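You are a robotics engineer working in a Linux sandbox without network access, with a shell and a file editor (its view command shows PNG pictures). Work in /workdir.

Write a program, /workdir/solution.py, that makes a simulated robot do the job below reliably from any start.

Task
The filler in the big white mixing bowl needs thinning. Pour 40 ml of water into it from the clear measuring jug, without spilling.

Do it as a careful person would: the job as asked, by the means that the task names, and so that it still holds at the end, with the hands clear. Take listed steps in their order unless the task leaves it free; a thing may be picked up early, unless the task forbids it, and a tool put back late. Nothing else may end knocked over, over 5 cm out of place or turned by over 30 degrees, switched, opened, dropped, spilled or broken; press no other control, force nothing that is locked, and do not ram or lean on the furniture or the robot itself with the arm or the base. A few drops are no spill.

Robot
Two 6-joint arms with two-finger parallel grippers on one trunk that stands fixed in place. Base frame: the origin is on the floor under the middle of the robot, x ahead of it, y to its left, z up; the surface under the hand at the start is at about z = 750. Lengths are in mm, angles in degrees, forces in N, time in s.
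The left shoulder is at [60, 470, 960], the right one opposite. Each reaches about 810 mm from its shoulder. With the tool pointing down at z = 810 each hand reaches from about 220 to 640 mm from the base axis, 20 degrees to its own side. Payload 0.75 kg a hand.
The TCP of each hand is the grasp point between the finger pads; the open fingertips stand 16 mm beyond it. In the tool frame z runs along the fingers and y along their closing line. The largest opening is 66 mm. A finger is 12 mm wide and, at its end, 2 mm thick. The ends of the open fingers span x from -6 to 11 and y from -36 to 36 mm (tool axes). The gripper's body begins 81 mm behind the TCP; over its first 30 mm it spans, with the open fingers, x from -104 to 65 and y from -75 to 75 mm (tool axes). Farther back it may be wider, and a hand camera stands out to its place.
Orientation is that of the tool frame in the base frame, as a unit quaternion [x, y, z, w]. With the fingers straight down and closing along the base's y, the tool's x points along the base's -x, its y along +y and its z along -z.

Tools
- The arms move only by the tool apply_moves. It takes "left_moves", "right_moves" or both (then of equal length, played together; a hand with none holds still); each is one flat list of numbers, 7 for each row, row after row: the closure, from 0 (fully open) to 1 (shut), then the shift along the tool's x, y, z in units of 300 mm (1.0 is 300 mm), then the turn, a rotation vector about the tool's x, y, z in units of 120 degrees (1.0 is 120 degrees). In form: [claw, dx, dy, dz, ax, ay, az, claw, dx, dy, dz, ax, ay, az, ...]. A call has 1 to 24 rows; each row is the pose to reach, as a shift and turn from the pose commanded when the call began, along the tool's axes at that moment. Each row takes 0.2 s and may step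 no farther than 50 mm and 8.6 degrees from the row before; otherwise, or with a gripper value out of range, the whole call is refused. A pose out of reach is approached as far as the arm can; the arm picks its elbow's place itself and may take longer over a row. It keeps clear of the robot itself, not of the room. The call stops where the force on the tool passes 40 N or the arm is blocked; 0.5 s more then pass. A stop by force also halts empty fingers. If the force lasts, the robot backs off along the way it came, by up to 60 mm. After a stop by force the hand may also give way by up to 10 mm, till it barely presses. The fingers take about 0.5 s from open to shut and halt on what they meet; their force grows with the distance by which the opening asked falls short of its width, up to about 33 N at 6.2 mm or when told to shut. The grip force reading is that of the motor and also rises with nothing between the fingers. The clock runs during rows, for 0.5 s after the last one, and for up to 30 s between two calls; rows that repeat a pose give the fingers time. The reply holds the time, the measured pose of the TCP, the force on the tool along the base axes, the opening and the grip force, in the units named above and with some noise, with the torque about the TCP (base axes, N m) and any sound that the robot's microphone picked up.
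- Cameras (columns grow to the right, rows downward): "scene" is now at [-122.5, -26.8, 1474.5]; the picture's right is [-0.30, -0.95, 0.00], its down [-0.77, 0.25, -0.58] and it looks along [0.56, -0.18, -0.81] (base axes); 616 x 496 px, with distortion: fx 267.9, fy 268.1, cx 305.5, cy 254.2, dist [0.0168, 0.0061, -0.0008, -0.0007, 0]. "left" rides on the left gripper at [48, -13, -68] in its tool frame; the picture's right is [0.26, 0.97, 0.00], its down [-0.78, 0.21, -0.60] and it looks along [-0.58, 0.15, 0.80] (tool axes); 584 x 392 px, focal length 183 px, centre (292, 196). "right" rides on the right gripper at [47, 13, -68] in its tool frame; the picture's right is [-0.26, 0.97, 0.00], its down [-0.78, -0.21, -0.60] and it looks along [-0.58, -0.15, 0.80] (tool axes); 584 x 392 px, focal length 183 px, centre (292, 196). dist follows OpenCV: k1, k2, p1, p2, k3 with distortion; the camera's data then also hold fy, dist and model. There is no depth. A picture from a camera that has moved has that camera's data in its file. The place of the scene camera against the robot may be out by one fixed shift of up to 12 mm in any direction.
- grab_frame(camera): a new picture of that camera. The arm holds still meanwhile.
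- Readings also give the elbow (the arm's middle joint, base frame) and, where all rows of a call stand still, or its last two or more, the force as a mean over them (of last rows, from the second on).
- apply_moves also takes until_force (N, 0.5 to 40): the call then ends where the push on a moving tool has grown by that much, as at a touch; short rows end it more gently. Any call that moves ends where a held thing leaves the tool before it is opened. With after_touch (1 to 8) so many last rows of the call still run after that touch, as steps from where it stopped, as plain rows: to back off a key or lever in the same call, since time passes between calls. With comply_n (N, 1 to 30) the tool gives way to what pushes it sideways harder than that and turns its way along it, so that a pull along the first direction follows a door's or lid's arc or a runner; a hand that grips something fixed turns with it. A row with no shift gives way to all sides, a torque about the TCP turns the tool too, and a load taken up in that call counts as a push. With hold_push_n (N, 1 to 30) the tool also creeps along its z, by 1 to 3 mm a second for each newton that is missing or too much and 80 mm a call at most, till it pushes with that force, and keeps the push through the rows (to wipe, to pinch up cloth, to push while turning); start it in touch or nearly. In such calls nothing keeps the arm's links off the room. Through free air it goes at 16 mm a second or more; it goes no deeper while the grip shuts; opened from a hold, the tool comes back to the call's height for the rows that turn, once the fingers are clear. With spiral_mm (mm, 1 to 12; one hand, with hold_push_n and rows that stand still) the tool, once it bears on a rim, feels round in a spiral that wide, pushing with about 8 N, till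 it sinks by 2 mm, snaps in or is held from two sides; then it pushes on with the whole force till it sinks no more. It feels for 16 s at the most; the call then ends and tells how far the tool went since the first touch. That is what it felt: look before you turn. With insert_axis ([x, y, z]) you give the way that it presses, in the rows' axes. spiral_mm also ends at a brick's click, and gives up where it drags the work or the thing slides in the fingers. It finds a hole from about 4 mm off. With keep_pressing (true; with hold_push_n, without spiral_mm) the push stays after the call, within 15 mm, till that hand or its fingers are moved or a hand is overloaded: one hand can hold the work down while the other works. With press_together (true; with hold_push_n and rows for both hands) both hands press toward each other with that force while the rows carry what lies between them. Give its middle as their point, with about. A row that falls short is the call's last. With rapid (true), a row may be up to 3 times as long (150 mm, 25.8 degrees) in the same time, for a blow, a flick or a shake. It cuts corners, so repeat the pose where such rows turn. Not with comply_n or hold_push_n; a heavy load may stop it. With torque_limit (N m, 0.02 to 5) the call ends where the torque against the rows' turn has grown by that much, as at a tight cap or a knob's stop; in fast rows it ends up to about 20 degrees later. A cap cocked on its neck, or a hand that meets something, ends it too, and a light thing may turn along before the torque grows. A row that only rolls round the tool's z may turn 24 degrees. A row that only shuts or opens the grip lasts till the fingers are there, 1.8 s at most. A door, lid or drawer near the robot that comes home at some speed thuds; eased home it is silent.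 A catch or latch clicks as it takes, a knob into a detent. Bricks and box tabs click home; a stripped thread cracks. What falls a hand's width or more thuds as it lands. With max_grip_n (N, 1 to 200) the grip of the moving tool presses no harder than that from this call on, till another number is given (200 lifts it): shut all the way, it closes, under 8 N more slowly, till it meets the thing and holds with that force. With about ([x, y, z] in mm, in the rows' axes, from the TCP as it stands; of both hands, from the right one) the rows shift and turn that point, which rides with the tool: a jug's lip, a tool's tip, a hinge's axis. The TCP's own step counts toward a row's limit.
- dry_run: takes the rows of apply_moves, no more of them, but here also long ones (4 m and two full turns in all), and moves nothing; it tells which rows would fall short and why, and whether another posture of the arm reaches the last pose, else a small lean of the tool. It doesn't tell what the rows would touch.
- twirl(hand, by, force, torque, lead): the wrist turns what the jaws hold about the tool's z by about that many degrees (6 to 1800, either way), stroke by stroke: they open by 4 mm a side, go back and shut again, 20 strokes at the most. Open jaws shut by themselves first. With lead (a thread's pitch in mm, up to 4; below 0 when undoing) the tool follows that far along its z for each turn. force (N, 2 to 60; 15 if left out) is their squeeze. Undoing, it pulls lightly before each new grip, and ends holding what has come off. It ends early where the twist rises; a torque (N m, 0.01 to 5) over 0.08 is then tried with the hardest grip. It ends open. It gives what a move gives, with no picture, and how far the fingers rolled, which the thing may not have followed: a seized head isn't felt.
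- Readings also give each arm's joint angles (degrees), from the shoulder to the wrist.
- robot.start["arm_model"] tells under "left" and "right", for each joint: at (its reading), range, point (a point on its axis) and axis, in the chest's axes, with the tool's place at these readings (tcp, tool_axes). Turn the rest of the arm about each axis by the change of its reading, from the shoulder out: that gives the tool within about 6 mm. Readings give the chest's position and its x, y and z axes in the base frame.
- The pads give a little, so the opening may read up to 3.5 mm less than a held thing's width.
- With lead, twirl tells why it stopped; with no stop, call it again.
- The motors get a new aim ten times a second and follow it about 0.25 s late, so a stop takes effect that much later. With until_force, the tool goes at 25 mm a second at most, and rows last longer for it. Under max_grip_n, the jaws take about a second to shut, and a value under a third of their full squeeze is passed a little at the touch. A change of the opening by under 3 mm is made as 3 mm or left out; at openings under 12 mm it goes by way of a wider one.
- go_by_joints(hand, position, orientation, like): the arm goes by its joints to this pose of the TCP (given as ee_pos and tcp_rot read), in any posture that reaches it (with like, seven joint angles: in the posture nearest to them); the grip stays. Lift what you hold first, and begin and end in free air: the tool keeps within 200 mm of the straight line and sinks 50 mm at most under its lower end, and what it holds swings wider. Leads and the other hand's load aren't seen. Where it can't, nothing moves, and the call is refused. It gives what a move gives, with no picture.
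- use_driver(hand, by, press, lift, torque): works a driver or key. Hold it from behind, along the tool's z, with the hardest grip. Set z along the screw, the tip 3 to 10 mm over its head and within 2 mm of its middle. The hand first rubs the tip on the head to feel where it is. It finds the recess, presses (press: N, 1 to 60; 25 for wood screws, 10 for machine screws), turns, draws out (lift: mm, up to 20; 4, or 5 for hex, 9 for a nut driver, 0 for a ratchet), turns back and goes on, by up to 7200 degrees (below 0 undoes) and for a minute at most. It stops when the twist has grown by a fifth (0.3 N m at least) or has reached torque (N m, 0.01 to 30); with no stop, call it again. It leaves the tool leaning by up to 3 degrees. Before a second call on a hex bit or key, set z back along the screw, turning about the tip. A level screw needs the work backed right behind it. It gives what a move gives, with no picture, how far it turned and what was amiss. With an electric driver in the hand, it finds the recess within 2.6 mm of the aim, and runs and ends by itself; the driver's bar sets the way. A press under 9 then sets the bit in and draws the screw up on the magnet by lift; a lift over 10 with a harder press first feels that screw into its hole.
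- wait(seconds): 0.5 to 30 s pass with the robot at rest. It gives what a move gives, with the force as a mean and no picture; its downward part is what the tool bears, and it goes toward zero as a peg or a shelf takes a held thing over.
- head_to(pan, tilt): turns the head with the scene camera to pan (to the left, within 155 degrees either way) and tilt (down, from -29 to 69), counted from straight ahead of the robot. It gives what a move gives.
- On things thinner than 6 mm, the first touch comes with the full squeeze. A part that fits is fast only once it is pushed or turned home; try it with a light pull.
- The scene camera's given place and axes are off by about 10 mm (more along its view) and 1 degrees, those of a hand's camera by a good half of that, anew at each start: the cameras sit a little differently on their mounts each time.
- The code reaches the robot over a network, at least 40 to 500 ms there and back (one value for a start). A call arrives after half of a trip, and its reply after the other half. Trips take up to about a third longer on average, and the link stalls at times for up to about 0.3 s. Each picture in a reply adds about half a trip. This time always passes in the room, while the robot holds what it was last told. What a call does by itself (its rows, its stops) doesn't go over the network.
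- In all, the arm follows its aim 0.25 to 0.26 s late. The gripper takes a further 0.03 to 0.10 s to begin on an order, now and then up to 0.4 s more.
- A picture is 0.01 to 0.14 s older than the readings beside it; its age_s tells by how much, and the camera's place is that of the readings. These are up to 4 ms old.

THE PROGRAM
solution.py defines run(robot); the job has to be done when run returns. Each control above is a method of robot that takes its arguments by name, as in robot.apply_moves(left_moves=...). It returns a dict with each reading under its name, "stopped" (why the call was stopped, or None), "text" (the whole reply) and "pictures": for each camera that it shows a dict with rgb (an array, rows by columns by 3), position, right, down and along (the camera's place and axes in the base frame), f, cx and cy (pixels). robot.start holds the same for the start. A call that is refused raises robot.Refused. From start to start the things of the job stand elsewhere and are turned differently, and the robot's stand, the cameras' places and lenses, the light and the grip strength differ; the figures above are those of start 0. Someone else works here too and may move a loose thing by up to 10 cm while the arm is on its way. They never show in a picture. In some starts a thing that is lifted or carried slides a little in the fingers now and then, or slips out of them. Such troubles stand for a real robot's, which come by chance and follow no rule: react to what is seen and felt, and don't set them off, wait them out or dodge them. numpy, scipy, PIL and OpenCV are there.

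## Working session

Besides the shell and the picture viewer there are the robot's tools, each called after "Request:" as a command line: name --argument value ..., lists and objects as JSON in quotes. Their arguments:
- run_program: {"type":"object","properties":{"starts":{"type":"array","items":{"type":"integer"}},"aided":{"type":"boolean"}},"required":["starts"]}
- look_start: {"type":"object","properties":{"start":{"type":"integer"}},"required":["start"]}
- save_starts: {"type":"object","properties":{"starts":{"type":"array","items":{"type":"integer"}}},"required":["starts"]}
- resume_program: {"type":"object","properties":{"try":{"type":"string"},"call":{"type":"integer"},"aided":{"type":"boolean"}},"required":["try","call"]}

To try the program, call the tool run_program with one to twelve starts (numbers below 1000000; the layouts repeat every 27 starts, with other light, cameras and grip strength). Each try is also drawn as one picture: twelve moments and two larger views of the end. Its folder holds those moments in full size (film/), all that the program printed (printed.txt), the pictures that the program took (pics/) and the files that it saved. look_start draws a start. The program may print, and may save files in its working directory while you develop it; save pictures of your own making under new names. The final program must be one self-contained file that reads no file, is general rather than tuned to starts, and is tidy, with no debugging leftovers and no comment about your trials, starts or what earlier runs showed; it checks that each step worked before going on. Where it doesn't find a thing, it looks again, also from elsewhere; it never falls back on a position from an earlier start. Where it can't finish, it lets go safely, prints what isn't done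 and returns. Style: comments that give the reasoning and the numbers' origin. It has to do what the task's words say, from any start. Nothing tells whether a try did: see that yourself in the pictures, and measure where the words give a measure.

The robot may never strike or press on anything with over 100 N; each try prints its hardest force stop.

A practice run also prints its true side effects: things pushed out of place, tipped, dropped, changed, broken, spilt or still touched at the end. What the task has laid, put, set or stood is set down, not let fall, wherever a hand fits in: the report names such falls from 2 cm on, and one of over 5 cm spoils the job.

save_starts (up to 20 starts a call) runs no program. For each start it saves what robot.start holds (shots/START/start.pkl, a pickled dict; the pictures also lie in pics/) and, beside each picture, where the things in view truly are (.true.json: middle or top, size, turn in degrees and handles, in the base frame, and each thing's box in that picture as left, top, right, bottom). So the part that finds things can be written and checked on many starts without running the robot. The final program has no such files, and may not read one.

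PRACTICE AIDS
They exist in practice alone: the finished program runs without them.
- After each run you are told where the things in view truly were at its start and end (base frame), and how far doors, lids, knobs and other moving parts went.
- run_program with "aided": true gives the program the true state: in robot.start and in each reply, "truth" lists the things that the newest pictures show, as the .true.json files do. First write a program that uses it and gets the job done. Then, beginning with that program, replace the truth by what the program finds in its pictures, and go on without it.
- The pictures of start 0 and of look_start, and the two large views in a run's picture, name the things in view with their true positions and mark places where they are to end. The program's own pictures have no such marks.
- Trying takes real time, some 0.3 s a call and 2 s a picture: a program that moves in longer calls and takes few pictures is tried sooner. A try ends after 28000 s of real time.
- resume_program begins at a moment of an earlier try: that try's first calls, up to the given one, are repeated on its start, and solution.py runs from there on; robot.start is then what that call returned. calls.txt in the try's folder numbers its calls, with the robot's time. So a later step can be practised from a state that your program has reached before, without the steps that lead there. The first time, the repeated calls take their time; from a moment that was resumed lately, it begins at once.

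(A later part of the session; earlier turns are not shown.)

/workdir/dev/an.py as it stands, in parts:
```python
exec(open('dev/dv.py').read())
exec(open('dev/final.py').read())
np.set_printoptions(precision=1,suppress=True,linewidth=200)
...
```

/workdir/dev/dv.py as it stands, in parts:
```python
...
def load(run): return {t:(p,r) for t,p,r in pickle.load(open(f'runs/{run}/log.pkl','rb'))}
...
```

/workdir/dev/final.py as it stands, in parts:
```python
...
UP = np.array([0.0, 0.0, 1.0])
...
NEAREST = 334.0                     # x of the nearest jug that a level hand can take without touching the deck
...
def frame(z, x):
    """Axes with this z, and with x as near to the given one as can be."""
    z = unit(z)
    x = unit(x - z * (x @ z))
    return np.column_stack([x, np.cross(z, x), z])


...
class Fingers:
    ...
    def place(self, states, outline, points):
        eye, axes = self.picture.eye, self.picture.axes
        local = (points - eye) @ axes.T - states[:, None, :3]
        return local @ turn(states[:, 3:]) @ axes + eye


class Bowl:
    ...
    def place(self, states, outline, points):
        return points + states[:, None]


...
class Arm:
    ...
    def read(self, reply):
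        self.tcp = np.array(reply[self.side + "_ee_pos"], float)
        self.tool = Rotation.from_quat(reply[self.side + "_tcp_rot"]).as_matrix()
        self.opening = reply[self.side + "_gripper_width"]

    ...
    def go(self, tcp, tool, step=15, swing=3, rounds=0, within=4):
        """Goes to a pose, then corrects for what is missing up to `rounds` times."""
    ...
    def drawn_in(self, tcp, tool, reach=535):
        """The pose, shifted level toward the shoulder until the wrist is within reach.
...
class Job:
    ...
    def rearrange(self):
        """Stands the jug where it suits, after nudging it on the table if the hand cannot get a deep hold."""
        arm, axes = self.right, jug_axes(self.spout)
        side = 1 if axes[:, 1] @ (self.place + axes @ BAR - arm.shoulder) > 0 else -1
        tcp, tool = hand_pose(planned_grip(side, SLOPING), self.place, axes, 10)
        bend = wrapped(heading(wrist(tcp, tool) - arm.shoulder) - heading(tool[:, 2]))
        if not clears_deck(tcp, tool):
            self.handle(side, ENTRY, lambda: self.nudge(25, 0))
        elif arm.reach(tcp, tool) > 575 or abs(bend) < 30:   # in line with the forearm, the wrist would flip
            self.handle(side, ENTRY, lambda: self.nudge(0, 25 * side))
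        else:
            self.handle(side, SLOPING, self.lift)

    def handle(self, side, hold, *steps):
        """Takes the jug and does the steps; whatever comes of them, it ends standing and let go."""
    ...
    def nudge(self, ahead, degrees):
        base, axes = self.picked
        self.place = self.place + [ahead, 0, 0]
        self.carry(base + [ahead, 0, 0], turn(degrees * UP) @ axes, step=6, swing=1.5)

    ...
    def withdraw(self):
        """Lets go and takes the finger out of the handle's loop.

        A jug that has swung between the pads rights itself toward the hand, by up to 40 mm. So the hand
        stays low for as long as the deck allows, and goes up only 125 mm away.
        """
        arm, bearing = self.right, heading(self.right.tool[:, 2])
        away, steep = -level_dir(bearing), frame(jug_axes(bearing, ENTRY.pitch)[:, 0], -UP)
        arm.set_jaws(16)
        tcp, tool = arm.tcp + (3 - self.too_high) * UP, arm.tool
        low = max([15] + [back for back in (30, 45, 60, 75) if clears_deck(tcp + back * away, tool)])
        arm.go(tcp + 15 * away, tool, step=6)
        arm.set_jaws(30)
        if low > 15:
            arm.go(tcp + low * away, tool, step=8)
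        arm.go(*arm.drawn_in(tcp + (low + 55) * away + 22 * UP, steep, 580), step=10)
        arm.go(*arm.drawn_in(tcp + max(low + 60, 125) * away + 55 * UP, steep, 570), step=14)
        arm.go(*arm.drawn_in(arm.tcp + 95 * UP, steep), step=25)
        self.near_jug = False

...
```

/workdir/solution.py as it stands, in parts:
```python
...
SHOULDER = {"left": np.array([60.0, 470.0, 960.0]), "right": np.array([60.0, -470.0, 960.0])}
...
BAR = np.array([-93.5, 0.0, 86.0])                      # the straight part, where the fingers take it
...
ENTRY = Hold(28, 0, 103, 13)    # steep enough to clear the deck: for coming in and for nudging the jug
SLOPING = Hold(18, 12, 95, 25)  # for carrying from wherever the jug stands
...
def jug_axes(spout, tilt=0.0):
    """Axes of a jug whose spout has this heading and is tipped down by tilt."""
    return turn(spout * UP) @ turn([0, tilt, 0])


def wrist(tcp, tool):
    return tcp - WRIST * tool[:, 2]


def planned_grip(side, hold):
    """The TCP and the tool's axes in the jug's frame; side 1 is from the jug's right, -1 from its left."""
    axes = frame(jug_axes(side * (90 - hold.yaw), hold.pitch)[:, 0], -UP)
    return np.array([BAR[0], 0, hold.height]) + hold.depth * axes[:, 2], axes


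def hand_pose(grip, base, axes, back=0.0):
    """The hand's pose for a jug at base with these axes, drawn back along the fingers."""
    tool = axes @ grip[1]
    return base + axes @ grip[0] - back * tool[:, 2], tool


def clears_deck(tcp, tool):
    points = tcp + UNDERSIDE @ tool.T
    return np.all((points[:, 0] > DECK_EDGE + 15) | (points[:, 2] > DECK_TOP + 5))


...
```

View /workdir/runs/053_start611/film.png

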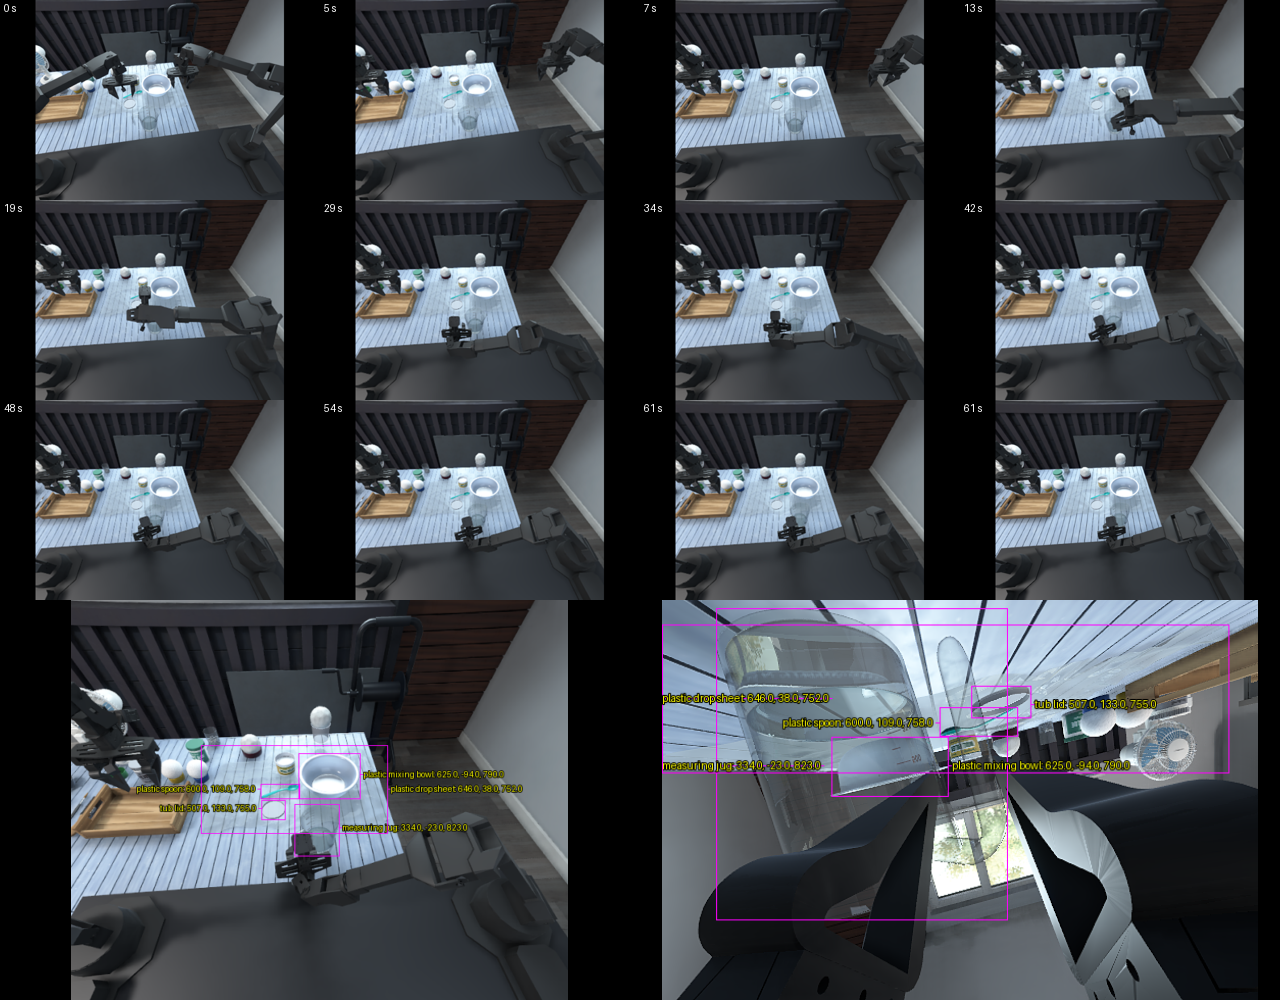

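```bash
cd /workdir; cat runs/053_start611/calls.txt | tr '\n' ';'; echo; python3 - <<'E'
import glob,json,numpy as np
from solution import *
for f in sorted(glob.glob('runs/053_start611/pics/*right.json')):
    d=json.load(open(f)); print(f[-14:],{k:np.round(v,2).tolist() for k,v in d.items() if k in('position','along')})
for x in (280,290,300,310,320):
  for sp in (269,255):
    ax=jug_axes(sp); pl=np.array([x,12,750.]); side=1 if ax[:,1]@(pl+ax@BAR-SHOULDER['right'])>0 else -1
    a=hand_pose(planned_grip(side,SLOPING),pl,ax,10); e=hand_pose(planned_grip(side,ENTRY),pl,ax,0)
    print(x,sp,side,clears_deck(*a),clears_deck(*e),[clears_deck(*hand_pose(planned_grip(side,ENTRY),pl,ax,b)) for b in (22,55,125)],round(np.linalg.norm(wrist(*a)-SHOULDER['right'])),e[0].round())
E
```

```text
1 2.8 s apply_moves;2 5.3 s apply_moves;3 6.6 s head_to;4 6.8 s grab_frame;5 13.3 s apply_moves;6 13.6 s grab_frame;7 19.0 s apply_moves;8 23.1 s apply_moves;9 23.3 s grab_frame;10 28.7 s apply_moves;11 29.8 s apply_moves;12 30.0 s grab_frame;13 32.9 s apply_moves;14 34.4 s apply_moves;15 35.5 s apply_moves;16 37.0 s apply_moves;17 41.5 s apply_moves;18 43.0 s apply_moves;19 44.3 s apply_moves;20 46.1 s apply_moves;21 47.8 s apply_moves;22 50.9 s apply_moves;23 52.5 s apply_moves;24 53.8 s apply_moves;25 55.7 s apply_moves;26 57.2 s apply_moves;27 60.6 s apply_moves;
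000_right.json {'position': [321.4, -185.2, 1102.7], 'along': [0.57, -0.16, -0.81]}
008_right.json {'position': [121.2, -71.3, 1057.8], 'along': [0.8, 0.12, -0.58]}
012_right.json {'position': [128.5, 94.2, 894.3], 'along': [0.97, -0.18, 0.14]}
016_right.json {'position': [196.0, 97.6, 860.8], 'along': [0.97, -0.24, 0.11]}
280 269 1 True False [np.False_, np.True_, np.True_] 620 [293. 105. 847.]
280 255 1 True True [np.True_, np.True_, np.True_] 661 [315.  99. 847.]
290 269 1 True True [np.False_, np.True_, np.True_] 621 [303. 105. 847.]
290 255 1 True True [np.True_, np.True_, np.True_] 662 [325.  99. 847.]
300 269 1 True True [np.False_, np.True_, np.True_] 622 [313. 105. 847.]
300 255 1 True True [np.True_, np.True_, np.True_] 663 [335.  99. 847.]
310 269 1 True True [np.True_, np.True_, np.True_] 623 [323. 105. 847.]
310 255 1 True True [np.True_, np.True_, np.True_] 665 [345.  99. 847.]
320 269 1 True True [np.True_, np.True_, np.True_] 624 [333. 105. 847.]
320 255 1 True True [np.True_, np.True_, np.True_] 667 [355.  99. 847.]
```

```bash
cd /workdir; cp dev/final.py dev/final_f.py; python3 - <<'E'
s=open('dev/final.py').read()
def rep(a,b):
    global s
    assert s.count(a)==1,a
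    s=s.replace(a,b)
rep('''            self.handle(side, ENTRY, lambda: self.nudge(0, 25 * side))
''','''            ahead = np.clip(NEAREST + 35 - self.place[0], 0, 35)   # the turn costs the hand 35 of its way back
            self.handle(side, ENTRY, lambda: self.nudge(ahead, 25 * side))
''')
rep('''        arm.go(*arm.drawn_in(tcp + (low + 55) * away + 22 * UP, steep, 580), step=10)
        arm.go(*arm.drawn_in(tcp + max(low + 60, 125) * away + 55 * UP, steep, 570), step=14)
''','''        clear = tcp + max(low + 60, 125) * away + 55 * UP
        try:
            arm.go(*arm.drawn_in(tcp + (low + 55) * away + 22 * UP, steep, 580), step=10)
            arm.go(*arm.drawn_in(clear, steep, 570), step=14)
        except Blocked:
            # Fingers pitched to 50 degrees raise the hand's camera by another 40 mm, over the deck's edge.
            steep = frame(jug_axes(bearing, 50)[:, 0], -UP)
            arm.go(arm.tcp - 5 * away + 8 * UP, steep, step=8, swing=2)
            arm.go(*arm.drawn_in(clear, steep, 570), step=10)
''')
open('dev/final.py','w').write(s)
E
cp dev/final.py solution.py; python3 -c "import solution" && awk 'length>120' solution.py
```

```text
(no output)
```

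Request:
run_program --starts '[638,665]'

```text
start 638: the program ran to its end; ended at 277 s after 140 calls; force stops 0; side effects: none; picture: runs/054_start638/film.png
truly, at the start (base frame, mm): measuring jug middle [302.0, 12.0, 822.0], turned 89.0 degrees; plastic mixing bowl middle [625.0, -94.0, 790.0], turned -90.0 degrees; tub lid middle [507.0, 133.0, 755.0], turned -90.0 degrees; plastic spoon middle [600.0, 109.0, 758.0], turned -72.0 degrees
truly, at the end (base frame, mm): measuring jug middle [324.0, -30.0, 822.0], turned -142.0 degrees; plastic mixing bowl middle [625.0, -94.0, 791.0], turned -90.0 degrees; tub lid middle [507.0, 133.0, 755.0], turned -90.0 degrees; wooden tray middle [525.0, 625.0, 781.0], turned -90.0 degrees
Done: by the jug's level, 43.0 ml were poured into the bowl.

start 665: the program ran to its end; ended at 283 s after 146 calls; force stops 0; side effects: none; picture: runs/054_start665/film.png
truly, at the start (base frame, mm): measuring jug middle [302.0, 12.0, 822.0], turned 89.0 degrees; plastic mixing bowl middle [625.0, -94.0, 790.0], turned -90.0 degrees; tub lid middle [507.0, 133.0, 755.0], turned -90.0 degrees; plastic spoon middle [600.0, 109.0, 758.0], turned -72.0 degrees; plastic drop sheet middle [646.0, 38.0, 752.0], its own corners [[421.0, 388.0, 764.0], [432.0, -309.0, 756.0], [857.0, -302.0, 751.0], [809.0, 383.0, 757.0]], 100% lying open
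truly, at the end (base frame, mm): measuring jug middle [323.0, -28.0, 822.0], turned -144.0 degrees; plastic mixing bowl middle [625.0, -94.0, 791.0], turned -90.0 degrees; wooden tray middle [525.0, 625.0, 781.0], turned -90.0 degrees; tub lid middle [507.0, 133.0, 755.0], turned -90.0 degrees
Done: by the jug's level, 37.2 ml were poured into the bowl.
```

View /workdir/runs/054_start638/film.png

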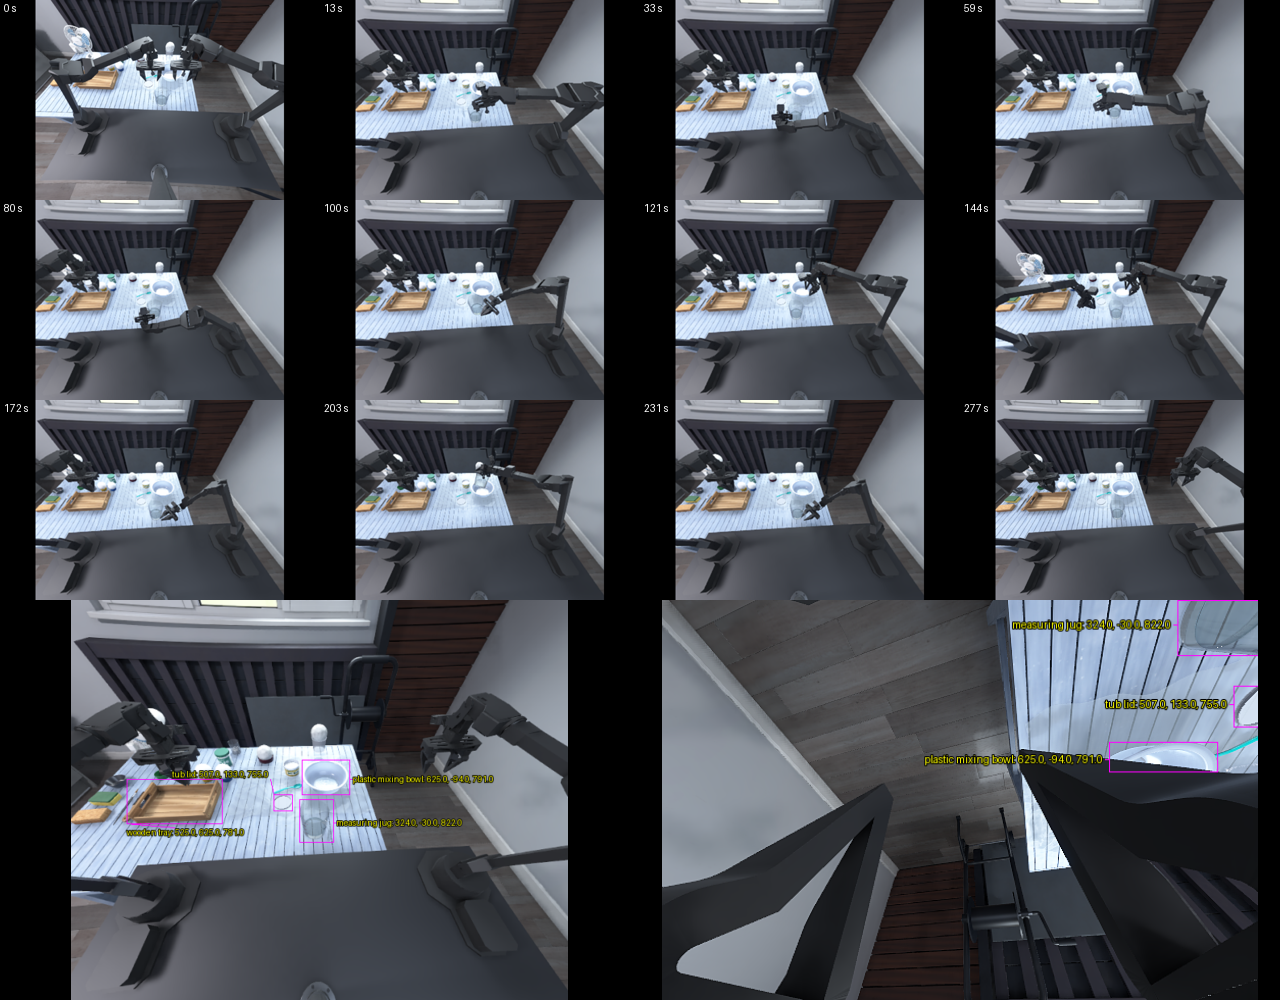

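```bash
cd /workdir; cmp solution.py runs/054_start665/solution.py && echo "same file as last run"; grep -nE "open\(|pickle|truth|start [0-9]|TODO" solution.py; grep -n "print(" solution.py
```

```text
same file as last run
876:            print(f"Starting over, since {trouble}.")
1183:        print(f"{verdict}: by the jug's level, {job.poured:.1f} ml were poured into the bowl.")
1186:        print(f"Not done: {trouble}. Poured so far: {job.poured:.0f} of {AMOUNT:.0f} ml{unknown}.")
1190:        print(f"The hands are not clear: {trouble}.")
```

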